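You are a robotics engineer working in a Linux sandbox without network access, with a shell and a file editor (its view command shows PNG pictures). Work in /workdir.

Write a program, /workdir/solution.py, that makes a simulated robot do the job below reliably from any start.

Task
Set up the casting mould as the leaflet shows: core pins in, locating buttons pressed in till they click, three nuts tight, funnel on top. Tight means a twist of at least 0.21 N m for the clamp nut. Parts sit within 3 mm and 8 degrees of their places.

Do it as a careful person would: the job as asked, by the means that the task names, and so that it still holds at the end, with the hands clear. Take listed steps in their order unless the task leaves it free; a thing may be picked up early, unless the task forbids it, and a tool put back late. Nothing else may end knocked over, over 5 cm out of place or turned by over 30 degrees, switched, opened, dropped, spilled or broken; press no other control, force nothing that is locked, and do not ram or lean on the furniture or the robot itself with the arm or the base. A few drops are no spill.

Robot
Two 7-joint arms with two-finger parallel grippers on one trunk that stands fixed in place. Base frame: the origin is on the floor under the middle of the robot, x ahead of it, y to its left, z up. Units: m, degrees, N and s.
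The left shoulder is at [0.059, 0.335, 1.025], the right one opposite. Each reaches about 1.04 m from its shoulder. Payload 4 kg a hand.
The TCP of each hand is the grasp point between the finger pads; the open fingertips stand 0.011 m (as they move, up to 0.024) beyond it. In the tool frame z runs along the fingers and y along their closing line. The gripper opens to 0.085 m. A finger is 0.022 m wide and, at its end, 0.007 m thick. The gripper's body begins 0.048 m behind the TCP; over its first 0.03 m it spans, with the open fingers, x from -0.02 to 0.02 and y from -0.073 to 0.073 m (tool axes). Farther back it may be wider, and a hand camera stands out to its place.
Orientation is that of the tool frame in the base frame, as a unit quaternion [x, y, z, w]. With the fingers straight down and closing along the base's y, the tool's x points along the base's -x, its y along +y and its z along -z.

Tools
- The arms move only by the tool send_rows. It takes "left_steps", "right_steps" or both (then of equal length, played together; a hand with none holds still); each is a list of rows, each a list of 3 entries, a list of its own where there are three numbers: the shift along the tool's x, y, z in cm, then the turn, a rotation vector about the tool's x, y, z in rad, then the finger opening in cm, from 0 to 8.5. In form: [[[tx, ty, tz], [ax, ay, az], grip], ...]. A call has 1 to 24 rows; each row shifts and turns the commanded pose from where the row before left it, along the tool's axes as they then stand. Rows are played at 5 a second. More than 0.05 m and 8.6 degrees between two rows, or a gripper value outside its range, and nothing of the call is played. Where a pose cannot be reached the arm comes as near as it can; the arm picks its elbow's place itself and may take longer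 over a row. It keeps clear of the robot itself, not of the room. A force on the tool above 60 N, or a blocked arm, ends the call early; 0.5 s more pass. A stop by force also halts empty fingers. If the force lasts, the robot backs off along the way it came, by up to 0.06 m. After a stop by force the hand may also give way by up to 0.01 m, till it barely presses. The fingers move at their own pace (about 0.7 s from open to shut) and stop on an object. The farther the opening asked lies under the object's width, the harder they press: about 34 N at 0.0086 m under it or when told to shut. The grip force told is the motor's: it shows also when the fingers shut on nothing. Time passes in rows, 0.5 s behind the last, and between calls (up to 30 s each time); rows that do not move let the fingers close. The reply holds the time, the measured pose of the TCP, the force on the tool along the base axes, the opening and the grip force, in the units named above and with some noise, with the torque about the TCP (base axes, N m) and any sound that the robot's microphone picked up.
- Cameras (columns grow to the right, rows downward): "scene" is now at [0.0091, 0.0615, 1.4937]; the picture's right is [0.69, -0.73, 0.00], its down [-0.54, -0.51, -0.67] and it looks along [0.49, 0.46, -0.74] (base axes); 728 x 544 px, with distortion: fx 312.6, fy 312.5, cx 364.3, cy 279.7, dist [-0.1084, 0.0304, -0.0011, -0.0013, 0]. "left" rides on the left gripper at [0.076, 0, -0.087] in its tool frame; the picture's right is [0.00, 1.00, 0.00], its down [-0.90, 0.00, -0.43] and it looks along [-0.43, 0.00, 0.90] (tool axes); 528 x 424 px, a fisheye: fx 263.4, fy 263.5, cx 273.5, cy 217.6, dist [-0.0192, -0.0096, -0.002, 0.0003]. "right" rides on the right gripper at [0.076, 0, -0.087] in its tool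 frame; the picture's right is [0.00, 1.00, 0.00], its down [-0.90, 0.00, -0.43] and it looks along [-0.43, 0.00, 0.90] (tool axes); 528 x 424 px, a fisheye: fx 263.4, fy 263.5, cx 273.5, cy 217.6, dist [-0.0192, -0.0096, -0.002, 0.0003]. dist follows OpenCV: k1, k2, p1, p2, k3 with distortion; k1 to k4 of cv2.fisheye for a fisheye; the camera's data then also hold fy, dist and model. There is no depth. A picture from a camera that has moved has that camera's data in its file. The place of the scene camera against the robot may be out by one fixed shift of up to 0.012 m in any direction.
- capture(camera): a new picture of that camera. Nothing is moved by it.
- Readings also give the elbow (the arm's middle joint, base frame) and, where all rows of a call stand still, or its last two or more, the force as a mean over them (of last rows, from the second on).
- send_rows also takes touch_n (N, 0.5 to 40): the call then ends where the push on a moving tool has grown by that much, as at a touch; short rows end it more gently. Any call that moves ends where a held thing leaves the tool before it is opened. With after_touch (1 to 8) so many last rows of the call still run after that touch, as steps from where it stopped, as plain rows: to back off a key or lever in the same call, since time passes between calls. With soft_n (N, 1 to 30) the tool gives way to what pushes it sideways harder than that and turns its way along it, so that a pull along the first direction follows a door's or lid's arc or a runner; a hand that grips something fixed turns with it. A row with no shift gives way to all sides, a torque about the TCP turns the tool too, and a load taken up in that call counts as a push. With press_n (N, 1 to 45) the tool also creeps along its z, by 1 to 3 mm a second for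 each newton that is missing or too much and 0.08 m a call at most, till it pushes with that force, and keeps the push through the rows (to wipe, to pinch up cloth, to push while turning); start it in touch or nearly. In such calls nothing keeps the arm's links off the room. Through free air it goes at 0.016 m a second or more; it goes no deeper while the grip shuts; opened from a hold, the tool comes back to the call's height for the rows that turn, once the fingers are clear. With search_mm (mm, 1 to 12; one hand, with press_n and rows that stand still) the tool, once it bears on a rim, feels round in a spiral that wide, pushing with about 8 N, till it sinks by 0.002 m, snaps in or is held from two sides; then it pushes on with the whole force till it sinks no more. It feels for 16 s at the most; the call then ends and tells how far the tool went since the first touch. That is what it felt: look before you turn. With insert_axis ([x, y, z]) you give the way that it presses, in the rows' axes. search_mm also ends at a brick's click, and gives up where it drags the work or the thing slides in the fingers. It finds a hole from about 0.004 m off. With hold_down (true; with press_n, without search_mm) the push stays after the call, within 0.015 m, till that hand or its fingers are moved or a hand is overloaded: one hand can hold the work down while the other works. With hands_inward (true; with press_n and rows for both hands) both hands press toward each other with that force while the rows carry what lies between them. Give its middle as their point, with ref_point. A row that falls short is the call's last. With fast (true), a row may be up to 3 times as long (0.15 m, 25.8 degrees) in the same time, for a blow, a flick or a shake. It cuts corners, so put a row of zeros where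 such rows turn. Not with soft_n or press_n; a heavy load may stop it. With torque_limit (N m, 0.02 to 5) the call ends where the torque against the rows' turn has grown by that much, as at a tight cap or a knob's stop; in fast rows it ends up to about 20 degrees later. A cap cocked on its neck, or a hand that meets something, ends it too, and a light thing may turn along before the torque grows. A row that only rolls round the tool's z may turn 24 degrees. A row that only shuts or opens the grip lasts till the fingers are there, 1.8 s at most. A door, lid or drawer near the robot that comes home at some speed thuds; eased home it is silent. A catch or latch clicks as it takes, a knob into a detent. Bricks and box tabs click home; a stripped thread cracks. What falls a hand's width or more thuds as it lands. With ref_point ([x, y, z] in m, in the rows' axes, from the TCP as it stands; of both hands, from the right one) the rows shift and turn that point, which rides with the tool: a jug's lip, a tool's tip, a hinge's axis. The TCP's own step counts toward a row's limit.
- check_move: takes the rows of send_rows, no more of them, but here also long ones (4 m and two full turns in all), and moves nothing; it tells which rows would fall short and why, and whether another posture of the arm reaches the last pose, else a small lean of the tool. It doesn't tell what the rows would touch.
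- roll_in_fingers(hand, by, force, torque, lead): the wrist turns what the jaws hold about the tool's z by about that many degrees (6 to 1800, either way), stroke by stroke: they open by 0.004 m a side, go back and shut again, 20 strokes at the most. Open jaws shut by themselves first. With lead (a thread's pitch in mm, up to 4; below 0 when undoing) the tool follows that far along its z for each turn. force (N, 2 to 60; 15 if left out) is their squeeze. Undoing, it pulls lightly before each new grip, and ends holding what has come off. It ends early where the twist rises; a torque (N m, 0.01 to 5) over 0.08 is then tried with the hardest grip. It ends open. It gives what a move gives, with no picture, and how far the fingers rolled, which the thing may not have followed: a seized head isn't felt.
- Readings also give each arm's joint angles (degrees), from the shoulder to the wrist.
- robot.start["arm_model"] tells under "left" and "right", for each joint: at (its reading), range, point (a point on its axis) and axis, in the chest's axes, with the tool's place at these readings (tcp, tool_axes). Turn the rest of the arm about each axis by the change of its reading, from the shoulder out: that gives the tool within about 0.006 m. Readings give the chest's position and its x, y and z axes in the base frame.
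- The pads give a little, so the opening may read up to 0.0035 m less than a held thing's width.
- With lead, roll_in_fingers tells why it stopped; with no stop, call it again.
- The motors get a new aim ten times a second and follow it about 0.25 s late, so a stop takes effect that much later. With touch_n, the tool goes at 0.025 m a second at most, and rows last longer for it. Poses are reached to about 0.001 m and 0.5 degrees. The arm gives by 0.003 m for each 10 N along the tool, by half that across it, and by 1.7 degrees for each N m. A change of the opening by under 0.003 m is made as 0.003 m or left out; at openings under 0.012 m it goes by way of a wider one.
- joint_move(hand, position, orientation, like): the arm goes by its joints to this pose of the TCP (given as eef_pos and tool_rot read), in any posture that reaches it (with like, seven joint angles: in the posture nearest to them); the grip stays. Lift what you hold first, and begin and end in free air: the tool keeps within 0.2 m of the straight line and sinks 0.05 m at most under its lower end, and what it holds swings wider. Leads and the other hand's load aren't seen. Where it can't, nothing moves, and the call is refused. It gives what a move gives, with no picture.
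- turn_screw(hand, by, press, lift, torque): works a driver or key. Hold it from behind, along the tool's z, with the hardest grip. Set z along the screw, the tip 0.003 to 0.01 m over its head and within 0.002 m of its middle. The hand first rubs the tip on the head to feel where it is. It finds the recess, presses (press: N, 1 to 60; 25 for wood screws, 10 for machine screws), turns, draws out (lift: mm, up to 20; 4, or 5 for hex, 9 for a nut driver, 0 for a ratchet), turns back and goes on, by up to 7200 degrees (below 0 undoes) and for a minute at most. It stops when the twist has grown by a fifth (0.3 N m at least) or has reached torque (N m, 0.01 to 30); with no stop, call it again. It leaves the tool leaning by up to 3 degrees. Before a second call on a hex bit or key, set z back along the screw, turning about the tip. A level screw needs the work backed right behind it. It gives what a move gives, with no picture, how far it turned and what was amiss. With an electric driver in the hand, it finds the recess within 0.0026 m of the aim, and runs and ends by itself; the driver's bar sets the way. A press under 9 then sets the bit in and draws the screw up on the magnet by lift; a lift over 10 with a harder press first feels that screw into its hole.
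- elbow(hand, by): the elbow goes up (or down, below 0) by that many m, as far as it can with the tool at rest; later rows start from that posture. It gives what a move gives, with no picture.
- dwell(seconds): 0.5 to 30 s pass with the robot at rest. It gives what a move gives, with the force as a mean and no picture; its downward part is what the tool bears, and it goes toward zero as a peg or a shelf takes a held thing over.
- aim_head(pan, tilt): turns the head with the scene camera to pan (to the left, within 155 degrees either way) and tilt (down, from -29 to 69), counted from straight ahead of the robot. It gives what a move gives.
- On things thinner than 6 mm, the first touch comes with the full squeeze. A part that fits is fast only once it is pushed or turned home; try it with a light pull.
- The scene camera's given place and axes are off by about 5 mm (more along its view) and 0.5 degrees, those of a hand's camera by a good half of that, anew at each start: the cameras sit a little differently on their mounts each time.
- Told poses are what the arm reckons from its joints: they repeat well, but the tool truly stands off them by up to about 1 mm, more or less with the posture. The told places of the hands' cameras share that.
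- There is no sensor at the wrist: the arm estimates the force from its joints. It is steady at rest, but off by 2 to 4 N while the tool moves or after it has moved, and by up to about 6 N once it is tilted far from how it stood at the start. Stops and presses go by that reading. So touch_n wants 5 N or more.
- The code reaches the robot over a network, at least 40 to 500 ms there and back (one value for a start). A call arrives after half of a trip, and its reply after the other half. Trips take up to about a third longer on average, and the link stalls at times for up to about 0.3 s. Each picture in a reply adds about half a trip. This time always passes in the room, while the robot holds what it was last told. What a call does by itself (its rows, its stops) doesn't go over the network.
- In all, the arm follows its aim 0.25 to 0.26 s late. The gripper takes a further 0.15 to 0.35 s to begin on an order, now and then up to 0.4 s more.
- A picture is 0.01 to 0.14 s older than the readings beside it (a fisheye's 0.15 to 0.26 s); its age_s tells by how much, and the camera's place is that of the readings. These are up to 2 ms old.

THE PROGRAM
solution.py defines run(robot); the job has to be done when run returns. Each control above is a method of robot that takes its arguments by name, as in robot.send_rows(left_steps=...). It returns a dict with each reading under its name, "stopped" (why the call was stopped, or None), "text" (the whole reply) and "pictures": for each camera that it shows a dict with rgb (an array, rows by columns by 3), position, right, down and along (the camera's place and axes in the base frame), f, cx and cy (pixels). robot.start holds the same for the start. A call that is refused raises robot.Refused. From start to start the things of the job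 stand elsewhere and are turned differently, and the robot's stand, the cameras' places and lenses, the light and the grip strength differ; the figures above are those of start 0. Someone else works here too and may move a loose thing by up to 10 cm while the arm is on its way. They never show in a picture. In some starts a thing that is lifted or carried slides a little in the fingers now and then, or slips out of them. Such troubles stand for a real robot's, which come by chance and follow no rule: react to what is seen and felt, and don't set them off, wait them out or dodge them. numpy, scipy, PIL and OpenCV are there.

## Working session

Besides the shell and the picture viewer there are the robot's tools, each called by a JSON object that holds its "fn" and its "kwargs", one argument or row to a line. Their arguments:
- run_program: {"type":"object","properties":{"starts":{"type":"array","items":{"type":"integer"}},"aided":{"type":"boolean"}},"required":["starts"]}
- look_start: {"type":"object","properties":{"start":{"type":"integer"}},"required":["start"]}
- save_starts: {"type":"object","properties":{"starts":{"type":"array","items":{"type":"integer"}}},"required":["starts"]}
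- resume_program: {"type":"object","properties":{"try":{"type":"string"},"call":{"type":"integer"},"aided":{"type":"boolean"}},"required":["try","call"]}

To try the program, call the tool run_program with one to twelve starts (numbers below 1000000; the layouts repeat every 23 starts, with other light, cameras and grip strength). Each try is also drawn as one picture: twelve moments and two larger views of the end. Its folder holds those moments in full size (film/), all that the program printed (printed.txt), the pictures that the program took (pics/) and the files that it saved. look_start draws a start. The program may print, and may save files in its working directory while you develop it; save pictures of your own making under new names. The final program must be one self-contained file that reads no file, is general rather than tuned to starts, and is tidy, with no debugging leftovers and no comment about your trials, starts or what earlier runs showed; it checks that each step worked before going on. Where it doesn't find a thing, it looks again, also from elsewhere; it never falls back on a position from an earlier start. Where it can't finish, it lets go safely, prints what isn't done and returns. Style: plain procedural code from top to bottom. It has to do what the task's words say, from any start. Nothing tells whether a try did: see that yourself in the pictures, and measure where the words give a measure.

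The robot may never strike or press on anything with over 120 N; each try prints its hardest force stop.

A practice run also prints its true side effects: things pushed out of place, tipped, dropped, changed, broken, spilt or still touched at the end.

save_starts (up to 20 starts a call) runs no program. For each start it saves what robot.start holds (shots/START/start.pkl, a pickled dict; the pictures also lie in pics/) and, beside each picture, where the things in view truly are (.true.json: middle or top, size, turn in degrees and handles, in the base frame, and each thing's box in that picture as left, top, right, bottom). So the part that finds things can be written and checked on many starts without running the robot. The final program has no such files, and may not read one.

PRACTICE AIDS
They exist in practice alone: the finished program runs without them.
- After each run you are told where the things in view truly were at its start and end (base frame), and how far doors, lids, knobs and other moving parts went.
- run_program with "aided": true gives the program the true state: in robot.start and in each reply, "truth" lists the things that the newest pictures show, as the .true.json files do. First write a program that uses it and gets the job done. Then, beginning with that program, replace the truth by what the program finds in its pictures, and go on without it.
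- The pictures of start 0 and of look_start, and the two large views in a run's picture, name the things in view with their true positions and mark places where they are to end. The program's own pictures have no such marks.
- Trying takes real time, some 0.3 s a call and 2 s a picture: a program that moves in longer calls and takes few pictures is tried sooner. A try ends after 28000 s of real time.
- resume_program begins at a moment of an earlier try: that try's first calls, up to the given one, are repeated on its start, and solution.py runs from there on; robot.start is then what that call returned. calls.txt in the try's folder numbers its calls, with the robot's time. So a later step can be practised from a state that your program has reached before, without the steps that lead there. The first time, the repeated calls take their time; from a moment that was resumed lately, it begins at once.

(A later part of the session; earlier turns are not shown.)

```bash
cd /workdir && cat src/65_fit.py src/70_find.py
```

```text
# ---------------------------------------------------------------- fitting shapes to pictures

def channel(view, name):
    """An image in which a part of that colour is brighter than what lies around it."""
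    if name not in view.channels:
        red, green, blue = np.moveaxis(blur(view.rgb, 0.6), 2, 0)
        light = (red + green + blue) / 3
        yellow = ((red + green) / 2 - blue) / (light + 0.3)
        level = np.log(light + 0.1)
        view.channels[name] = {"red": red - (green + blue) / 2, "blue": blue - red, "yellow": yellow,
                               "light": level, "dark": -level, "sharp": blur(level, 0.7) - blur(level, 2.5)}[name]
    return view.channels[name]


def lathe_outline(piece, camera, creases):
    """Points and outward normals along the outline of a turned piece, all in the part's frame."""
    camera = camera - piece.at
    radius, height = piece.profile.T
    slope = unit(np.c_[np.diff(height), -np.diff(radius)])

    def ring(k, angles):
        out = heading(angles)
        facing = [(slope[j, 0] * (out @ camera - radius[k]) + slope[j, 1] * (camera[2] - height[k])) for j in (k - 1, k)]
        normals = [slope[j, 0] * out + slope[j, 1] * UP for j in (k - 1, k)]
        seen = np.maximum(*facing) > 0 if creases and slope[k - 1] @ slope[k] < 0.2 else facing[0] * facing[1] < 0
        normal = np.cross(np.cross(UP, out), radius[k] * out + height[k] * UP - camera)
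        normal *= np.sign((normal * (normals[0] + normals[1])).sum(1))[:, None]
        return np.c_[radius[k] * out + height[k] * UP, unit(normal)][seen]

    spacing = 0.0012 if radius.max() < 0.01 else 0.0025
    found = [ring(k, np.arange(0, 360, np.degrees(spacing / radius[k]))) for k in range(1, len(radius) - 1)]
    for k in range(1, len(radius) - 2):
        cosine = (radius[k] - slope[k, 1] * (camera[2] - height[k]) / slope[k, 0]) / np.hypot(*camera[:2])
        count = int(gap(piece.profile[k], piece.profile[k + 1]) / spacing)
        steps = piece.profile[k] + np.outer((np.arange(count) + 0.5) / max(count, 1), piece.profile[k + 1] - piece.profile[k])
        for side in (-1, 1) if abs(cosine) < 1 else ():
            out = heading(bearing(camera) + side * np.degrees(np.arccos(cosine)))
            found.append(np.c_[steps[:, :1] * out + steps[:, 1:] * UP, np.tile(slope[k, 0] * out + slope[k, 1] * UP, (count, 1))])
    found = np.vstack(found)
    return found[:, :3] + piece.at, found[:, 3:]


def overlaps(piece, points, camera, beyond):
    """Which of the lines of sight pass through the piece, on their way to the points or up to that far beyond."""
    sight = unit(points - camera)
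    centre = piece.at + piece.profile[:, 1].mean() * UP
    size = np.hypot(piece.profile[:, 0].max(), np.ptp(piece.profile[:, 1]) / 2)
    along = (sight @ (centre - camera))[:, None] + np.linspace(-size, size, 41)
    probes = camera + sight[:, None] * along[..., None] - piece.at
    allowed = np.interp(probes[..., 2], piece.profile[1:-1, 1], piece.profile[1:-1, 0], left=-1, right=-1)
    within = along < np.linalg.norm(points - camera, axis=1, keepdims=True) + beyond
    return (within & (np.hypot(probes[..., 0], probes[..., 1]) < allowed + 0.0003)).any(1)


def outline(thing, view, solids=()):
    """The part's visible edges: points, their pixels, outward directions in the picture, signs of contrast."""
    form, position = thing.shape, eye(view)[0]
    camera = (position - thing.position) @ thing.axes
    walls = form.walls
    seen = ((camera[:2] - walls[:, :2]) * walls[:, 4:6]).sum(1) > 0
    points = np.c_[walls[:, :2], np.where(seen, walls[:, 2], walls[:, 3])]
    out = np.c_[walls[:, 4:6], np.zeros(len(walls))]
    normals = unit(np.cross(np.cross(UP, out), points - camera))
    normals *= np.sign((normals * out).sum(1))[:, None]
    edges = [np.c_[points, normals, walls[:, 6]]]
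    for piece in form.pieces:
        points, normals = lathe_outline(piece, camera, form.sign == 0)
        free = np.ones(len(points), bool)
        for other in form.pieces:
            if other is not piece and gap(other.at, piece.at) < 0.001:
                free &= ~overlaps(other, points, camera, form.sign)
        edges.append(np.c_[points, normals, np.full(len(points), form.sign)][free])
    edges = np.vstack(edges)
    points, normals = edges[:, :3] @ thing.axes.T + thing.position, edges[:, 3:6] @ thing.axes.T
    pixels = project(view, points)
    shown = sample(view.usable, pixels[None], cv2.INTER_NEAREST)[0] > 0
    near = [solid for solid in solids if gap(solid, thing.position) < 0.2 and solid[6] > points[:, 2].min()]
    if near:
        probes = points[:, None] + unit(position - points)[:, None] * np.arange(0.003, 0.1, 0.004)[:, None]
        shown &= distances(probes.reshape(-1, 3), near).reshape(len(points), -1).min(1) > 0.0007
    directions = unit(project(view, points + 0.0005 * normals) - pixels)
    return Record(points=points[shown], pixels=pixels[shown], directions=directions[shown], signs=edges[shown, 6],
                  share=shown.mean())


def edge_strength(view, thing, edges, pixels):
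    """How sharply the part's colour ends at the pixels (any number of sets of them, in rows)."""
    image = channel(view, thing.shape.channel)

    def drop(directions):
        return sample(image, pixels - 0.7 * directions) - sample(image, pixels + 0.7 * directions)

    across = drop(edges.directions)
    if (edges.signs == 0).any():
        across = np.where(edges.signs == 0, np.abs(across) - np.abs(drop(edges.directions[:, ::-1] * [1, -1])), across)
    return across * np.where(edges.signs < 0, -1, 1) / thing.shape.contrast


def moved(thing, shift, rotvec=(0, 0, 0)):
    """A copy, shifted and turned about its middle."""
    turn, centre = turn_by(rotvec), middle(thing)
    copy = Record(**vars(thing))
    copy.position, copy.axes = centre + shift + turn @ (thing.position - centre), turn @ thing.axes
    return copy


def search(thing, views, reach, step, turns=(0,), solids=()):
    """The best place for the part among level shifts within reach and the given turns.

    Its score tells how much of the outline lies on edges; the views may disagree by a step.
    """
    grid = level_grid([step / 2, step / 2], 0, reach + step / 2, step)
    shifts, best = grid.reshape(-1, 3), None
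    for turn in turns:
        trial = moved(thing, 0, np.radians(turn) * UP)
        total, count = np.zeros(grid.shape[:2]), 20
        for view in views:
            edges = outline(trial, view, solids)
            if len(edges.points):
                slide = [(project(view, edges.points + 0.001 * axis) - edges.pixels) / 0.001 for axis in np.eye(3)[:2]]
                pixels = edges.pixels + shifts[:, :1, None] * slide[0] + shifts[:, 1:2, None] * slide[1]
                scores = np.tanh(edge_strength(view, trial, edges, pixels)).sum(1).reshape(total.shape)
                total += (scores + cv2.dilate(scores, np.ones((3, 3)))) / 2
                count += len(edges.points)
        if best is None or total.max() / count > best.score:
            best = moved(trial, shifts[total.argmax()])
            best.score = total.max() / count
    return best


def refine(thing, views, freedom, solids=(), frame=np.eye(3), ranges=(4, 3, 2, 1.5, 1.5)):
    """Fits the part to the edges near it. freedom: how far it may shift along and turn about the frame's axes."""
    freedom = np.maximum(np.r_[freedom[:3], np.radians(freedom[3:])], 1e-7)
    so_far = np.zeros(6)
    for reach in ranges:
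        offsets = np.arange(-reach - 0.5, reach + 0.6, 0.5)
        rows, misses, weights = [], [], []
        for view in views:
            edges = outline(thing, view, solids)
            if len(edges.points) < 5:
                continue
            strength = edge_strength(view, thing, edges, edges.pixels + offsets[:, None, None] * edges.directions)
            best = 1 + (strength * np.exp(-0.5 * (offsets[:, None] / reach) ** 2))[1:-1].argmax(0)
            around = [strength[best + k, np.arange(len(best))] for k in (-1, 0, 1)]
            misses.append(offsets[best] + 0.5 * peak(*around))
            weights.append(np.clip(around[1], 0, 1) ** 2 * (around[1] >= np.maximum(around[0], around[2])))
            pull = np.stack([((project(view, edges.points + 1e-4 * axis) - edges.pixels) * edges.directions).sum(1)
                             for axis in np.eye(3)], 1) / 1e-4
            rows.append(np.c_[pull @ frame, np.cross(edges.points - middle(thing), pull) @ frame])
        if not rows:
            break
        rows, misses, weights, step = np.vstack(rows), np.concatenate(misses), np.concatenate(weights), np.zeros(6)
        for _ in range(4):
            trust = weights / (1 + ((misses - rows @ step) / (0.3 * reach)) ** 2)
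            step = np.linalg.solve(rows.T @ (rows * trust[:, None]) + np.diag(freedom ** -2),
                                   rows.T @ (trust * misses) - so_far * freedom ** -2)
        so_far += step
        thing = moved(thing, frame @ step[:3], frame @ step[3:])
    scored = moved(thing, 0)
    scored.score = search(thing, views, 0.0004, 0.0004, solids=solids).score
    return scored


# ---------------------------------------------------------------- finding things

def ramp(value, low, high):
    return np.clip((value - low) / (high - low), 0, 1)


def colour_likeness(kind, colours):
    """How much each pixel has the part's colour, from 0 to 1."""
    red, green, blue = np.moveaxis(np.maximum(colours, 0.02), -1, 0)
    light, warmth, yellowness = (red + green + blue) / 3, 1 - green / red, 1 - blue / green
    if kind == "lower":
        return ramp(warmth, 0.35, 0.48)
    if kind == "upper":
        return ramp(light, 0.6, 0.45) * ramp(np.maximum(abs(warmth), abs(yellowness)), 0.35, 0.25)
    if kind == "plate":
        return ramp(1 - red / blue, 0.3, 0.5)
    if kind == "rack":
        return ramp(warmth, 0.1, 0.17) * ramp(warmth, 0.44, 0.36) * ramp(yellowness, 0.12, 0.22) * ramp(yellowness, 0.62, 0.5)
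    if kind == "funnel":
        return ramp(yellowness, 0.04, 0.09) * ramp(yellowness, 0.38, 0.28) * ramp(warmth, 0.16, 0.1)
    if kind in ("nut", "pin"):
        return ramp(yellowness, 0.38, 0.55) * ramp(warmth, 0.5, 0.4)
    return ramp(np.maximum(abs(warmth), abs(yellowness)), 0.2, 0.12) * ramp(light, 0.55, 0.7)


def solids_of(thing):
    """Upright solids that enclose the part."""
    form, at, z = thing.shape, thing.position, thing.position[2]
    if lying(thing):
        centres = at + np.outer([0.25, 0.7], form.height * thing.axes[:, 2])
        return [post(centre, form.radius, centre[2] + form.radius) for centre in centres]
    if thing.kind == "table":
        return [post(at, form.radius, z + TABLE_TOP)] + [post(stud, 0.0045, z + STUD_TOP) for stud in stud_places(thing)]
    if thing.kind == "rack":
        return [block(at, yaw_of(thing), 0.066, 0.036, z + RACK_TOP)]
    if thing.kind == "plate":
        return ([post(at + 0.0246 * heading(a), 0.0066, z + PLATE) for a in range(0, 360, 20)]
                + [block(at + 0.05 * heading(a), a, 0.025, 0.011, z + PLATE) for a in yaw_of(thing) + THIRDS])
    return [post(at, form.radius, middle(thing)[2] + form.height / 2)]


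def stud_places(table):
    return table.position + STUD_CIRCLE * heading(yaw_of(table) + THIRDS)


def solids_among(things):
    return [solid for thing in things for solid in solids_of(thing)]


def floors():
    """The levels that a part can rest on, each with the things whose tops form it; first the bench."""
    hosts = [thing for thing in W.things if thing.shape.period and thing.kind != "table"]
    return [(W.top, None)] + [(host.position[2] + host.shape.height, host) for host in hosts]


def over(host, points, margin):
    """Which points lie over the host, or over the bench if there is none, or no more than margin beside it."""
    if host is None:
        return on_bench(points, -margin)
    return distances(points.reshape(-1, 3) * [1, 1, 0], solids_of(host)).reshape(points.shape[:-1]) < margin


def uncovered(view, things, floor):
    """The pixels that show neither the hand nor a thing that stands higher than the floor."""
    free = view.usable.copy()
    out = heading(np.arange(0, 360, 15))
    for x, y, yaw, length, breadth, radius, top in solids_among(things):
        if top > floor + 0.002:
            rim = (np.sign(out) * [length, breadth, 0] + (radius + 0.002) * out) @ turn_z(yaw).T + [x, y, 0]
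            pixels = project(view, np.vstack([rim + floor * UP, rim + (top + 0.001) * UP]))
            cv2.fillConvexPoly(free, cv2.convexHull(pixels.round().astype(np.int32)), 0)
    return free


def local_mean(values, weights, kernel):
    total = cv2.filter2D(weights.astype(np.float32), -1, kernel, borderType=cv2.BORDER_CONSTANT)
    inside = cv2.filter2D((values * weights).astype(np.float32), -1, kernel, borderType=cv2.BORDER_CONSTANT)
    return inside / np.maximum(total, 0.3 * kernel.sum())


def ring_kernel(inner, outer, step):
    offsets = step * np.arange(-int(outer / step), int(outer / step) + 1)
    radius = np.hypot(offsets, offsets[:, None])
    return ((radius >= inner) & (radius <= outer)).astype(np.float32)


def bend(image, step):
    """The three second derivatives of an image at the scale of a button's highlight."""
    down, right = np.gradient(blur(image, 0.0022 / step))
    return np.array([np.gradient(right, axis=1), *np.gradient(down)]) * (0.0022 / step) ** 2


def likeness_map(kind, views, grid, step, known, floor):
    """How much the part's look is seen around each cell of the grid.

    A button is told by its highlight, the table by its lack of grain, everything else by its colour.
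    """
    total, count = 0.0, np.zeros(grid.shape[:2])
    for view in views:
        pixels = project(view, grid)
        colours = sample(view.rgb, pixels, cv2.INTER_CUBIC)
        shown = sample(uncovered(view, known, floor), pixels, cv2.INTER_NEAREST) > 0
        shown &= cv2.erode(sample(view.usable, pixels, cv2.INTER_NEAREST), np.ones((9, 9))) > 0
        likeness = colour_likeness(kind, blur(colours, 0.7))
        if kind == "button":
            likeness = bend(np.log(np.maximum(colours.min(2), 0.5)), step)
        elif kind == "table" and (shown & on_bench(grid)).any():
            light = np.log(np.maximum(colours.mean(2), 0.05))
            detail = np.abs(blur(light, 0.001 / step) - blur(light * shown, 0.004 / step) / (blur(shown, 0.004 / step) + 1e-3))
            detail = blur(detail * shown, 0.004 / step) / (blur(shown, 0.004 / step) + 0.01)
            likeness *= ramp(detail / (np.median(detail[shown & on_bench(grid)]) + 1e-6), 0.9, 0.5)
        weight = shown * (0.3 / np.linalg.norm(grid - eye(view)[0], axis=2)) ** 4
        total, count = total + likeness * weight, count + weight
    if kind == "button":
        xx, yy, xy = total / (count + 0.2)
        return -4 * (xx + yy) - 5.6 * np.hypot((xx - yy) / 2, xy)
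    likeness, shown = total / np.maximum(count, 1e-6), count > 0
    inner, outer = {"plate": (0.019, 0.029), "rack": (0, 0.04), "funnel": (0, 0.025), "pin": (0, 0.005),
                    "nut": (0, 0.014)}.get(kind, (0, 0.075))
    inside = local_mean(likeness, shown, ring_kernel(inner, outer, step))
    around = local_mean(likeness, shown, ring_kernel(outer + 0.006, outer + 0.014, step))
    return inside - 0.5 * around - (kind == "plate") * local_mean(likeness, shown, ring_kernel(0, 0.012, step))


def candidates(kind, views, centre, reach, known, count):
    """The likeliest places for a part of the kind within reach of the centre, each with its likeness."""
    form, found = SHAPES[kind], []
    step = 0.002 if form.radius > 0.02 else 0.0012
    level = {"pin": 0.011, "button": 0.007, "funnel": 0.035}.get(kind, form.height)
    for floor, host in floors()[:1] if form.period else floors():
        spot, half = (centre, reach) if host is None else (host.position, host.shape.radius)
        grid = level_grid(spot, floor + level, half + form.radius + 0.02, step)
        likeness = likeness_map(kind, views, grid, step, known, floor)
        likeness[~over(host, grid, 0.002) | (np.linalg.norm(grid[..., :2] - centre[:2], axis=2) > reach)] = 0
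        for _ in range(count):
            cell = np.unravel_index(likeness.argmax(), likeness.shape)
            found.append((grid[cell] - level * UP, float(likeness[cell])))
            likeness[np.linalg.norm(grid - grid[cell], axis=2) < max(1.8 * form.radius, 0.016)] = 0
    return sorted(found, key=lambda item: -item[1])[:count]


def resting_poses(thing, known):
    """The ways in which the part can rest at about its place, each with the turns worth trying."""
    form, place = thing.shape, middle(thing)
    if form.period:
        return [(thing, np.arange(-form.period / 2, form.period / 2, 3))]
    poses = []
    for floor, host in floors():
        if host is None or over(host, place, 0.005):
            spot = np.r_[place[:2], floor]
            poses.append((part(thing.kind, spot), (0,)))
            if small(thing):
                if host:
                    poses.append((part(thing.kind, spot - SUNK[thing.kind] * UP), (0,)))
                beside = known and host is None and distances(spot[None], solids_among(known))[0] < 0.012
                for pitch in (0, -28, 28) if beside else (0,):
                    axes = turn_y(90 + pitch)
                    centre = spot + (form.radius + 0.0001 * abs(pitch)) * UP
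                    poses.append((part(thing.kind, centre - axes[:, 2] * form.height / 2, axes), range(0, 360, 10)))
    return poses


def fit(thing, views, reach, known):
    """Fits a part at rest to the pictures, from a rough place. Its lead tells by how much other poses fit worse."""
    form, hiding = thing.shape, solids_among(known)
    step = max(reach / 12, 0.0006 if small(thing) else 0.001)
    trials = [search(pose, views, reach, step, (turn,), hiding) for pose, turns in resting_poses(thing, known) for turn in turns]
    for trial in trials:
        trial.score -= 0.04 * propped(trial)
    best = max(trials, key=lambda trial: trial.score)
    rivals = [trial.score for trial in trials if trial.axes[:, 2] @ best.axes[:, 2] < 0.5]
    found = refine(best, views, freedom_at_rest(best), hiding)
    found.lead = best.score - max(rivals + [0])
    return found


def propped(thing):
    return 0.1 < abs(thing.axes[2, 2]) < 0.9


def freedom_at_rest(thing):
    if propped(thing):
        return [0.003, 0.003, 0.002, 8, 8, 8]
    return [0.004, 0.004, 0, 0, 0, 8 * (lying(thing) or thing.shape.period > 0)]


def convincing(thing):
    return thing.score > (0.25 if thing.shape.sign == 0 else 0.35)


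def spot_parts(kind, views, centre, reach, known):
    """The parts of the kind that the pictures seem to show within reach of the centre, the likeliest first."""
    found = []
    count = {"button": 9, "pin": 5, "nut": 4}.get(kind, 1)
    for place, likeness in candidates(kind, views, centre, reach, known, count):
        if likeness > 0.35:
            nearest = sorted(views, key=lambda view: np.linalg.norm(eye(view)[0] - place))
            thing = part(kind, place)
            showing = [view for view in nearest if outline(thing, view).share > 0.5][:3 if small(thing) else 6]
            thing = fit(thing, showing, 0.012 if thing.shape.radius > 0.02 else 0.006, known)
            thing.likeness = thing.score + 0.12 * likeness
            if thing.score > 0.15:
                found.append(thing)
    found.sort(key=lambda thing: -thing.likeness)
    return [thing for k, thing in enumerate(found) if all(gap(middle(thing), middle(other)) > 0.01 for other in found[:k])]


def on_bench(points, margin=0.0):
    """Which points lie over the open part of the bench top, at least margin from its edge and the leaflet."""
    if W.bench is None:
        return np.ones(points.shape[:-1], bool)
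    local = (points - W.bench.centre) @ turn_z(W.bench.yaw)
    inside = (np.abs(local[..., :2]) < W.bench.half - margin).all(-1)
    left, right, foot = W.bench.leaflet
    return inside & ~((local[..., 0] > left - margin) & (local[..., 0] < right + margin) & (local[..., 1] > foot - margin))


def find_leaflet(views, yaw):
    """The middle of the leaflet's foot, a long bright edge that runs the way the rack does, and the bench's yaw."""
    step, best = 0.002, (0, None, None)
    for facing in (yaw, yaw + 180):
        grid = level_grid([0, 0], 0, 0.62, step) @ turn_z(facing).T + np.r_[W.middle[:2], W.top]
        total, count = np.zeros((2, *grid.shape[:2]))
        for view in views:
            colours, shown = from_above(view, grid)
            light = np.log(np.maximum(blur(colours.min(2), 1), 0.7))
            shown = np.roll(shown, -2, 0) & np.roll(shown, 2, 0)
            total, count = total + shown * np.tanh((np.roll(light, -2, 0) - np.roll(light, 2, 0)) / 0.25), count + shown
        edge = cv2.blur((total / np.maximum(count, 1) - 0.1 * (count > 0)).astype(np.float32), (int(LEAFLET_WIDTH / step), 3))
        edge[:len(edge) // 2] = 0
        best = max(best, (edge.max(), grid[np.unravel_index(edge.argmax(), edge.shape)], facing), key=lambda item: item[0])
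    if best[0] < 0.2:
        raise Trouble("the leaflet is not seen")
    return best[1:]


def find_bench(views, foot, yaw):
    """The bench top's rectangle, from where the views agree on its grain."""
    step = 0.0015
    grid = level_grid(W.middle, W.top, 0.62, step)
    slopes, count = np.zeros((2, *grid.shape[:2]), np.float32), np.zeros(grid.shape[:2], np.float32)
    agree, pairs = np.zeros((3, *grid.shape[:2]), np.float32), count.copy()
    for view in views:
        pattern, plain = grain(view, grid, step)
        slope = np.array(np.gradient(pattern)) * plain
        agree += [slope[0] * slopes[0], slope[1] * slopes[1], (slope[0] * slopes[1] + slope[1] * slopes[0]) / 2]
        pairs, slopes, count = pairs + count * plain, slopes + slope, count + plain
    xx, yy, xy = [blur(term, 5) / (blur(pairs, 5) + 0.2) for term in agree]
    mean, spread = (xx + yy) / 2, np.hypot((xx - yy) / 2, xy)
    speckled = mean - spread
    typical = np.percentile(speckled[np.linalg.norm(grid - W.middle, axis=2) < 0.2], 80)
    granite = (speckled > 0.12 * typical) & (speckled > 0.2 * mean) & (pairs > 0)
    granite = cv2.morphologyEx(granite.astype(np.uint8), cv2.MORPH_OPEN, ring_kernel(0, 0.008, step).astype(np.uint8))
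    joined = largest(cv2.dilate(granite, ring_kernel(0, 0.03, step).astype(np.uint8))) & (granite > 0)
    low, high = np.percentile(grid[joined] @ turn_z(yaw), [0.1, 99.9], axis=0)
    high[1] = max(high[1], foot @ heading(yaw + 90) + LEAFLET_DEPTH)
    centre = turn_z(yaw) @ (low + high) / 2
    along, back, _ = (foot - centre) @ turn_z(yaw)
    W.bench = Record(centre=centre, yaw=yaw, half=(high - low)[:2] / 2,
                     leaflet=(along - LEAFLET_WIDTH / 2, along + LEAFLET_WIDTH / 2, back))


def largest(mask):
    count, labels, stats, _ = cv2.connectedComponentsWithStats(mask.astype(np.uint8))
    if count < 2:
        raise Trouble("the bench or the leaflet is not seen")
    return labels == 1 + stats[1:, cv2.CC_STAT_AREA].argmax()


def furniture():
    """The bench, the leaning leaflet, and a wall taken to stand behind each edge that faces away from the robot."""
    if W.bench is None:
        return [block(W.middle, 0, 3, 3, W.top + LEAFLET_HEIGHT)]
    bench, axes = W.bench, turn_z(W.bench.yaw)
    solids = [block(W.middle, 0, 3, 3, W.top)]
    left, right, foot = bench.leaflet
    for k in range(12):
        depth = 0.2 - LEAFLET_DEPTH * k / 12
        centre = bench.centre + axes @ [(left + right) / 2, foot + 0.2 - depth / 2, 0]
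        solids.append(block(centre, bench.yaw, (right - left) / 2, depth / 2, W.top + LEAFLET_HEIGHT * (k + 1) / 12))
    for side in range(4):
        out, reach = heading(bench.yaw + 90 * side), bench.half[side % 2]
        if bench.centre @ out + reach > 0:
            solids.append(block(bench.centre + (reach + 0.525) * out, bench.yaw + 90 * side, 0.5, 2, 3))
    return solids


def solids(*skip):
    """All that the hands must keep clear of; until the parts are found, a layer as high as the studs."""
    unknown = [] if W.things else [block(W.middle, 0, 3, 3, W.top + STUD_TOP)]
    return furniture() + unknown + solids_among(others(*skip))


def red_disc(view):
    """Rough place of the lower mould half from its look and its known size, or None."""
    colours = blur(view.rgb, 1)
    colours = colours / np.median(colours[(view.usable > 0) & (np.ptp(colours, axis=2) < 0.3 * colours.max(2))], axis=0)
    red = (colour_likeness("lower", colours) > 0.5) & (view.usable > 0) & (colours[..., 0] > 0.3)
    red = cv2.morphologyEx(red.astype(np.uint8), cv2.MORPH_CLOSE, np.ones((5, 5)))
    if red.sum() < 400:
        return None
    rim = cv2.convexHull(cv2.findNonZero(largest(red).astype(np.uint8)))[:, 0]
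    if cv2.contourArea(rim) < 400 or not cv2.erode(view.usable, np.ones((5, 5)))[rim[:, 1], rim[:, 0]].all():
        return None
    camera = eye(view)[0]
    spots = on_level(view, rim.astype(float), camera[2] - 1) - camera
    centre, sides, _ = cv2.minAreaRect(spots[:, :2].astype(np.float32))
    across = np.ptp(spots @ heading(bearing(centre) + 90))
    if min(sides) < 0.7 * max(sides):
        return None
    return camera + np.r_[centre, -1] * 2 * SHAPES["lower"].radius / across - HALF / 2 * UP
```

```bash
cd /workdir && cat src/75_look.py src/80_plan.py src/85_handle.py
```

```text
# ---------------------------------------------------------------- looking

CAMERA = np.array([0.076, 0.0, -0.087])


def balls_of(hand):
    arm = W.arms[hand]
    balls = hand_balls(min(arm.opening, WIDE) if arm.held is None else width(hand))
    return balls if arm.held is None else np.vstack([balls, arm.held.balls])


def travel(hand, goal, around=None, pace=0.04):
    """Takes the hand to the pose by a clear way, after the other hand has made room."""
    for other in HANDS:
        if other != hand and gap(measured(other)[0], rest_pose(other)) > 0.05:
            go(other, rest_pose(other), solids(), 0.04)
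    go(hand, goal, solids() if around is None else around, pace)


def go(hand, goal, around, pace):
    goal = unwound(hand, goal)
    way = find_way(hand, where(hand), goal, balls_of(hand), around)
    if way is None:
        raise Trouble("no clear way for the %s hand" % hand)
    stopped = follow(hand, way, pace)
    if stopped or effort(where(hand), goal) > 0.012:
        raise Trouble("the %s hand did not get there: %s" % (hand, stopped or "it fell short"))


def in_sight(pose, target, around):
    camera = pose[:3] + tool_axes(pose) @ CAMERA
    return distances(np.linspace(target, camera, 40)[2:], around).min() > 0.004


def look_poses(hand, target, spot, around, hiding, tilts, prefer):
    """Clear poses that have the target at this spot of the tool frame, the handiest first."""
    here, balls, options = where(hand), balls_of(hand), []
    for yaw, tilt in product(range(0, 360, 15), tilts):
        pose = np.r_[0, 0, 0, yaw, tilt].astype(float)
        pose = unwound(hand, shifted(pose, target - tool_axes(pose) @ spot))
        strain = posture(hand, pose).strain
        if strain < 0.98:
            options.append((effort(here, pose) + 0.006 * abs(tilt) + max(strain - 0.85, 0) + prefer(pose), pose))
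    return (pose for _, pose in sorted(options, key=lambda option: option[0])
            if clearance(hand, pose, balls, around) > 0.012 and in_sight(pose, target, hiding))


def look(hand, target, spot, hiding, earlier=(), tilts=(0, 15, 30, 45, -20)):
    """A picture with the target at about that spot of the tool frame, from another side than the earlier ones."""
    def prefer(pose):
        sight = unit(pose[:3] + tool_axes(pose) @ CAMERA - target)
        return sum(2 * max(0, 0.55 - np.linalg.norm(sight - unit(eye(view)[0] - target))) for view in earlier)

    for farther in (0, 0.015, 0.035, 0.07, 0.14):
        for pose in islice(look_poses(hand, target, spot + farther * UP, solids(), hiding, tilts, prefer), 3):
            if find_way(hand, where(hand), pose, balls_of(hand), solids()):
                travel(hand, pose)
                return balance(capture(hand))
    raise Trouble("the %s hand cannot get a look" % hand)


def look_at(hand, thing, earlier=()):
    spot = np.array([0.045, 0, 0.115] if thing.shape.radius > 0.03 else [0.04, 0, 0.055])
    return look(hand, middle(thing) + (0.012 if thing.shape.radius > 0.02 else 0.004) * UP, spot, solids(thing), earlier)


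def nearest_hand(place):
    return min(W.hands, key=lambda hand: gap(W.arms[hand].shoulder, place))


def scan():
    """Closer pictures of every stretch of the bench."""
    bench, views = W.bench, []
    cells = np.array([[x * (1 if y else -1), y, 0] for y in (-1, 0, 1) for x in (-1, 0, 1)]) * np.r_[bench.half - 0.09, 0]
    spots = [spot for spot in cells @ turn_z(bench.yaw).T + bench.centre if on_bench(spot)]
    for hand in W.hands[::-1]:
        for spot in spots:
            if gap(W.arms[hand].shoulder, spot) < 0.08 + gap(W.arms[nearest_hand(spot)].shoulder, spot):
                with suppress(Trouble):
                    views.append(look(hand, spot + 0.01 * UP, np.array([0.04, 0, 0.17]), furniture()))
    return views


def overview(hand):
    """Pictures of the whole bench from above the leaflet's height."""
    shoulder = W.arms[hand].shoulder
    ahead, side = bearing(W.middle - shoulder), 1 if hand == "right" else -1
    poses = []
    for turn, tilt, back in ((35, 25, 0), (90, 10, 0.05), (270, 10, 0.05), (325, 25, 0)):
        place = shoulder + (np.clip(gap(W.middle, shoulder), 0.42, 0.5) - back) * heading(ahead)
        poses.append(unwound(hand, np.r_[place[:2], W.top + LEAFLET_HEIGHT + 0.055, ahead + side * turn, tilt]))
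    views = []
    for pose in poses if effort(where(hand), poses[0]) < effort(where(hand), poses[-1]) else poses[::-1]:
        travel(hand, pose)
        views.append(capture(hand))
    return views


def find_station():
    """Where the job stands, by the red mould half as the head camera sees it."""
    pan, tilt = W.robot.start["head pan, tilt"]
    for turn, nod in ((0, 0), (30, 0), (-30, 0), (0, -15), (70, 0), (-70, 0), (110, 0), (-110, 0)):
        if turn or nod:
            call("aim_head", pan=float(np.clip(pan + turn, -150, 150)), tilt=tilt + nod)
        place = red_disc(make_view(W.robot.capture(camera="scene")["pictures"]["scene"]))
        if place is not None and 0.5 < place[2] < 1.1 and gap(place, [0, 0]) < 1.1:
            return place
    raise Trouble("the mould is not in sight")


def fit(thing, views, reach=0.004, known=None):
    """Fits a part that rests on something to the pictures, from a rough place."""
    form = thing.shape
    hiding = [solid for other in (W.things if known is None else known) if other is not thing for solid in solids_of(other)]
    turning = lying(thing) or form.period > 0
    turns = np.arange(0, 360, 12) if lying(thing) else np.arange(0, form.period, 3) if form.period else (0,)
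    found = search(thing, views, reach, 0.002 if form.radius > 0.02 else 0.001, turns, hiding)
    return refine(found, views, [0.005, 0.005, 0, 0, 0, 10 * turning], hiding)


def survey():
    """Sets the hand cameras right and finds the bench and everything on it."""
    W.middle = find_station()
    W.top, views = W.middle[2], []
    for hand in sorted(HANDS, key=lambda hand: gap(W.arms[hand].shoulder, W.middle)):
        if views and gap(W.arms[hand].shoulder, W.middle) > 0.85:
            continue
        fresh = overview(hand)
        discs = [disc for disc in map(red_disc, fresh) if disc is not None]
        if discs and not views:
            W.middle = np.median(discs, axis=0)
            W.top = W.middle[2]
        views += [balance(view) for view in fresh]
        calibrate(hand, fresh, 0.0015, 0.018)
        calibrate(hand, fresh, 0.0012, 0.004)
        W.hands.append(hand)
    rack = fit(part("rack", candidates("rack", views, W.middle, 0.3, [])[0][0]), views, 0.03)
    foot, yaw = find_leaflet(views, yaw_of(rack))
    find_bench(views, foot, yaw)
    closer = scan()
    for hand in W.hands[::-1]:
        calibrate(hand, [view for view in views + closer if view.hand == hand], 0.0011, 0.003)
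    find_bench(views + closer, foot, yaw)
    rack.position[2] = W.top
    W.things = [fit(rack, closer)]
    for kind, count in (("lower", 1), ("upper", 1), ("plate", 1), ("table", 1), ("funnel", 1), ("nut", 3), ("pin", 3)):
        for place, likeness in candidates(kind, closer, W.bench.centre, 0.45, W.things, count):
            if likeness > 0.4:
                W.things.append(fit(part(kind, place), closer, 0.02 if kind == "funnel" else 0.007))
    return closer


# ---------------------------------------------------------------- planning a pick and place

PAD = 0.011  # half the width of a finger
# The lowest and the highest level that the pads take, the radius of the hole for one finger, the outer radius.
GRIPS = {"lower": (0.007, HALF, 0.0175, 0.075), "upper": (0.003, HALF, 0.0175, 0.075),
         "plate": (0.001, PLATE, 0.0182, 0.031), "funnel": (0.024, 0.046, 0, 0.027), "nut": (0.003, 0.014, 0, 0.015),
         "pin": (0.0095, 0.019, 0, 0.0065), "button": (0.009, 0.016, 0, 0.0065)}
TILTS = (0, 10, -10, 20, -20, 30, -30, -40, -50, -60)


def grasp(thing, yaw, tilt, side):
    """The hand's pose on an upright part, and the part's width there. side: which finger takes the rim."""
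    low, high, hole, radius = GRIPS[thing.kind]
    sine, cosine = np.sin(np.radians(abs(tilt))), np.cos(np.radians(tilt))
    level = low + PAD * sine
    ahead = ((high - level) * sine / cosine + PAD / cosine - PAD * cosine) / 2
    inner = np.sqrt(max(hole ** 2 - (ahead + PAD * cosine) ** 2, 0)) if hole else -radius
    tip = thing.position + level * UP + np.sign(tilt) * ahead * heading(yaw) + side * (radius + inner) / 2 * heading(yaw + 90)
    return with_tip_at(tip, yaw, tilt, radius - inner), radius - inner


def grasp_lying(thing, turn, lean):
    """The hand's pose on a lying pin or button, with the fingers leaning towards its shank by lean.

    Leaning that way they leave the end of the shank free to stand on. turn: the yaw from the way the shank points.
    """
    along = bearing(-thing.axes[:, 2])
    sine, cosine = np.sin(np.radians(abs(lean))), np.cos(np.radians(lean))
    forward = thing.shape.height / 2 - 0.0025 - PAD * cosine - 0.004 * (lean < 18) if lean > 0 else -0.003 - PAD * cosine * (lean < -15) / 2
    tip = middle(thing) + forward * heading(along) + (0.0008 - thing.shape.radius + PAD * sine) * UP
    return with_tip_at(tip, along + turn, lean if abs(wrap(turn)) < 90 else -lean, 0.013), 0.013


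def with_tip_at(tip, yaw, tilt, opening):
    pose = np.r_[tip, yaw, tilt]
    return shifted(pose, -tip_reach(opening) * tool_axes(pose)[:, 2])


def grip_pose(thing, grip):
    if lying(thing):
        return grasp_lying(thing, grip.turn, grip.lean)
    return grasp(thing, grip.turn + (yaw_of(thing) if thing.shape.period else 0), grip.lean, grip.side)


def body_balls(thing):
    """The part as balls [x, y, z, radius] in its own frame."""
    form = thing.shape
    if form.radius < 0.01:
        return np.array([[0, 0, 0.004, 0.004], [0, 0, 0.014, 0.0065], [0, 0, form.height - 0.006, 0.0065]])
    size = min(form.height / 2, 0.012)
    levels = {size, form.height - size}
    rings = [r for r in np.arange(form.radius - size, 0, -2.5 * size)]
    return np.array([[*(r * heading(a))[:2], z, size] for z in levels for r in rings
                     for a in np.linspace(0, 360, int(3.5 * r / size) + 3, endpoint=False)])


def in_hand(thing, position, axes):
    """The part as it lies in the frame of a tool at that place."""
    held = Record(thing=thing, position=(thing.position - position) @ axes, axes=axes.T @ thing.axes)
    balls = body_balls(thing)
    held.balls = np.c_[balls[:, :3] @ held.axes.T + held.position, balls[:, 3]]
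    return held


def upright_pose(held, place, yaw, part_yaw=None):
    """The hand's pose, at about that yaw, that has the held part upright at the place."""
    pose = np.r_[0, 0, 0, yaw, np.degrees(np.arctan2(-held.axes[0, 2], -held.axes[2, 2]))]
    if part_yaw is not None:
        pose[3] += wrap(part_yaw - bearing(tool_axes(pose) @ held.axes[:, 0]), 120)
    return shifted(pose, place - tool_axes(pose) @ held.position)


def lying_pose(held, place, yaw):
    """The hand's pose that lays the held pin or button on the bench at the place."""
    tilt = wrap(np.degrees(np.arctan2(-held.axes[0, 2], -held.axes[2, 2])) + 90, 180)
    pose, form = np.r_[0, 0, 0, yaw, tilt], held.thing.shape
    return shifted(pose, place + form.radius * UP - tool_axes(pose) @ (held.position + held.axes[:, 2] * form.height / 2))


def rating(hand, pose, opening, rise, around):
    """How awkward it is to come down from rise above to the pose with that opening; None if it cannot be done."""
    strain = posture(hand, pose).strain
    if strain > 0.975:
        return None
    strain = max(strain, posture(hand, shifted(pose, rise * UP)).strain)
    if strain > 0.985:
        return None
    balls = hand_balls(opening)
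    over_bench = ((balls[48:, :3] @ tool_axes(pose)[2] + pose[2]) - balls[48:, 3]).min() - W.top
    room = clearance(hand, pose, balls, around)
    if room < 0.0005 or over_bench < 0.003:
        return None
    return 4 * max(strain - 0.88, 0) + 100 * max(0.006 - room, 0) + 10 * max(0.025 - room, 0)


def slack(thing):
    """How much wider than the part the fingers open."""
    return 0.011 if thing.shape.radius < 0.01 else 0.014


def grips(thing):
    """All the grips that a hand can take on the part, the handiest first."""
    form, found = thing.shape, []
    around = solids(thing)[1:]
    if lying(thing):
        choices = [(turn + skew, lean, 0) for turn in (0, 180) for skew in (0,)
                   for lean in (15, 20, 25, 30, 0, -15, -30, -45, -60)]
    elif form.period:
        skews = (0,) if thing.kind == "plate" else (0, -10, 10, -20, 20)
        choices = [(third + 60 + skew - 90 * side, tilt, side) for third in THIRDS for skew in skews
                   for side in (-1, 1) for tilt in TILTS if abs(tilt) <= 30]
    else:
        choices = product(range(0, 360, 15), TILTS, [0])
    for (turn, lean, side), hand in product(choices, W.hands):
        grip = Record(hand=hand, turn=turn, lean=lean, side=side)
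        grip.pose, grip.width = grip_pose(thing, grip)
        skew = abs(wrap(turn, 180)) if lying(thing) else 0
        grip.opening = min(grip.width + slack(thing) + 0.0003 * skew, WIDE)
        cost = rating(hand, grip.pose, grip.opening, HOVER, around)
        if cost is not None:
            grip.held = in_hand(thing, grip.pose[:3], tool_axes(grip.pose))
            grip.cost = cost + 0.02 * abs(grip.pose[4]) + 0.02 * skew
            grip.stands_up = not lying(thing) or (skew == 0 and lean > 0)
            found.append(grip)
    return sorted(found, key=lambda grip: grip.cost)


HOVER = 0.035


def cheapest(options, cost_of):
    """The cheapest of (grip, place, yaw) for grips in order of their cost, trying no more of them than needed."""
    best = None
    for grip, place, yaw in options:
        if best and grip.cost >= best.cost:
            break
        cost = cost_of(grip, place, yaw)
        if cost is not None and (best is None or grip.cost + cost < best.cost):
            best = Record(grip=grip, place=place, yaw=yaw, cost=grip.cost + cost)
    return best


def plan_to_seat(thing, seat, usable):
    """The best way to take the part straight to its seat, or None."""
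    around, rated = solids(thing, *supports(seat)) + stud_solids(seat), {}

    def cost_of(grip, place, yaw):
        key = (grip.hand, grip.lean, yaw, grip.turn % 120 if seat.shape.period else 0, grip.side)
        if key not in rated:
            pose = upright_pose(grip.held, place, yaw, yaw_of(seat) if seat.shape.period else None)
            rated[key] = rating(grip.hand, pose, grip.opening, W.top + STUD_TOP + 0.01 - place[2], around)
        return rated[key]

    limit = {"nut": 0, "button": 10}.get(thing.kind, 40)
    yaws = range(0, 360, 120 if seat.shape.period else 15)
    return cheapest(((grip, seat.position, yaw) for grip in usable if abs(grip.lean) <= limit for yaw in yaws), cost_of)


def supports(seat):
    return [thing for thing in W.things if thing.kind == "table" or (thing.seated and thing.shape.period)]


def stud_solids(seat):
    return [post(stud, 0.0045, W.top + STUD_TOP) for stud in stud_places(the("table"))
            if gap(stud, seat.position) > 0.01]


def the(kind):
    return next(thing for thing in W.things if thing.kind == kind)


def free_spots(thing, hand):
    """Places on the bench where the part can be set down, the roomiest and handiest first."""
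    spots = level_grid(W.bench.centre, W.top, 0.45, 0.015).reshape(-1, 3)
    spots = spots[on_bench(spots, max(thing.shape.radius, 0.035))]
    room = distances(spots, solids(thing)[1:]) - thing.shape.radius
    far = [np.linalg.norm((spots - W.arms[h].shoulder)[:, :2], axis=1) for h in (builder(), hand)]
    edge = sum(~on_bench(spots, margin) for margin in (0.05, 0.07))
    cost = (15 * np.maximum(0.045 - room, 0) + 15 * np.maximum(far[0] - 0.62, 0) + 2 * np.maximum(far[1] - 0.62, 0)
            + 0.08 * edge + 0.3 * np.linalg.norm(spots - thing.position, axis=1))
    cost[room < 0.01] = np.inf
    found = []
    while len(found) < 12 and np.isfinite(cost.min()):
        found.append((spots[cost.argmin()], cost.min()))
        cost[np.linalg.norm(spots - found[-1][0], axis=1) < 0.035] = np.inf
    return found


def plan_to_bench(thing, usable, pose_for):
    """The best way to set the part down again where it is handier, or None."""
    around, rated = solids(thing)[1:], {}
    spots = {hand: free_spots(thing, hand) for hand in W.hands}

    def cost_of(grip, spot, yaw):
        key = (grip.hand, grip.lean, grip.turn * (pose_for is lying_pose), round(grip.pose[4]), grip.side, *spot[0], yaw)
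        if key not in rated:
            pose = pose_for(grip.held, spot[0], yaw)
            costs = [rating(grip.hand, pose, grip.opening, HOVER, around), spot[1], 0.02 * abs(pose[4]) * lying(thing)]
            if pose_for is lying_pose and costs[0] is not None:
                axes = tool_axes(pose)
                laid = part(thing.kind, pose[:3] + axes @ grip.held.position, axes @ grip.held.axes)
                costs.append(rating(builder(), grasp_lying(laid, 0, 30)[0], 0.024, HOVER, around))
            rated[key] = None if None in costs else sum(costs)
        return rated[key]

    best = cheapest(((grip, spot, yaw) for grip in usable for spot in spots[grip.hand] for yaw in range(0, 360, 20)), cost_of)
    if best:
        best.place = best.place[0]
    return best


def builder():
    return min(W.hands, key=lambda hand: gap(W.arms[hand].shoulder, the("table").position))


def plan(thing, seat):
    """The next move of the part: to its seat if that can be done, else upright or at least nearer."""
    usable = grips(thing)
    best = None if lying(thing) else plan_to_seat(thing, seat, usable)
    if best:
        best.goal = "seat"
        return best
    best = plan_to_bench(thing, [grip for grip in usable if grip.stands_up], upright_pose)
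    if best:
        best.goal = "stand"
        return best
    best = plan_to_bench(thing, usable, lying_pose) if lying(thing) else None
    if best:
        best.goal = "lay"
        return best
    raise Trouble("no hand can take the %s" % thing.kind)


def seat_of(kind, index=0):
    """A part of that kind as it sits in the finished mould."""
    table = the("table")
    circle, first, level = {"lower": (0, 0, 0), "pin": (PIN_CIRCLE, 60, HALF - SHANK), "button": (BUTTON_CIRCLE, 0, HALF - SHANK),
                            "upper": (0, 0, HALF), "plate": (0, 0, 2 * HALF), "nut": (STUD_CIRCLE, 0, 2 * HALF + PLATE),
                            "funnel": (0, 0, 2 * HALF + PLATE - SPIGOT)}[kind]
    place = table.position + circle * heading(yaw_of(table) + first + 120 * index) + (TABLE_TOP + level) * UP
    return part(kind, place, table.axes)


# ---------------------------------------------------------------- picking and placing

def update(thing, fitted):
    vars(thing).update(position=fitted.position, axes=fitted.axes, score=fitted.score)


def follow_hand(hand):
    """The held part, moved to where the hand now has it."""
    held, (position, axes) = W.arms[hand].held, measured(hand)
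    held.thing.position, held.thing.axes = position + axes @ held.position, axes @ held.axes
    return held.thing


def look_in_hand(hand):
    """Sees how the part really lies in the fingers."""
    view, thing = balance(capture(hand)), follow_hand(hand)
    position, axes = measured(hand)
    freedom = [0.002, 0.0005, 0.001, 1, 3, 2 * (thing.shape.period > 0)]
    update(thing, refine(thing, [view], freedom, frame=turn_z(where(hand)[3])))
    W.arms[hand].held = in_hand(thing, position, axes)
    return view


def pick(thing, grip):
    hand, arm = grip.hand, W.arms[grip.hand]
    arm.opening = grip.opening
    travel(hand, shifted(grip.pose, HOVER * UP))
    view = balance(capture(hand))
    update(thing, refine(thing, [view], [0.003, 0.003, 0, 0, 0, 2 * (thing.shape.period > 0)]))
    pose = unwound(hand, grip_pose(thing, grip)[0])
    follow(hand, [shifted(pose, HOVER * UP)])
    if follow(hand, [pose], touch_n=7):
        raise Trouble("the fingers met something on their way down to the %s" % thing.kind)
    settle(hand, pose)
    set_opening(hand, max(grip.width - 0.012, 0))
    arm.held = in_hand(thing, *measured(hand))
    follow(hand, [shifted(pose, 0.02 * UP)], pace=0.01)
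```

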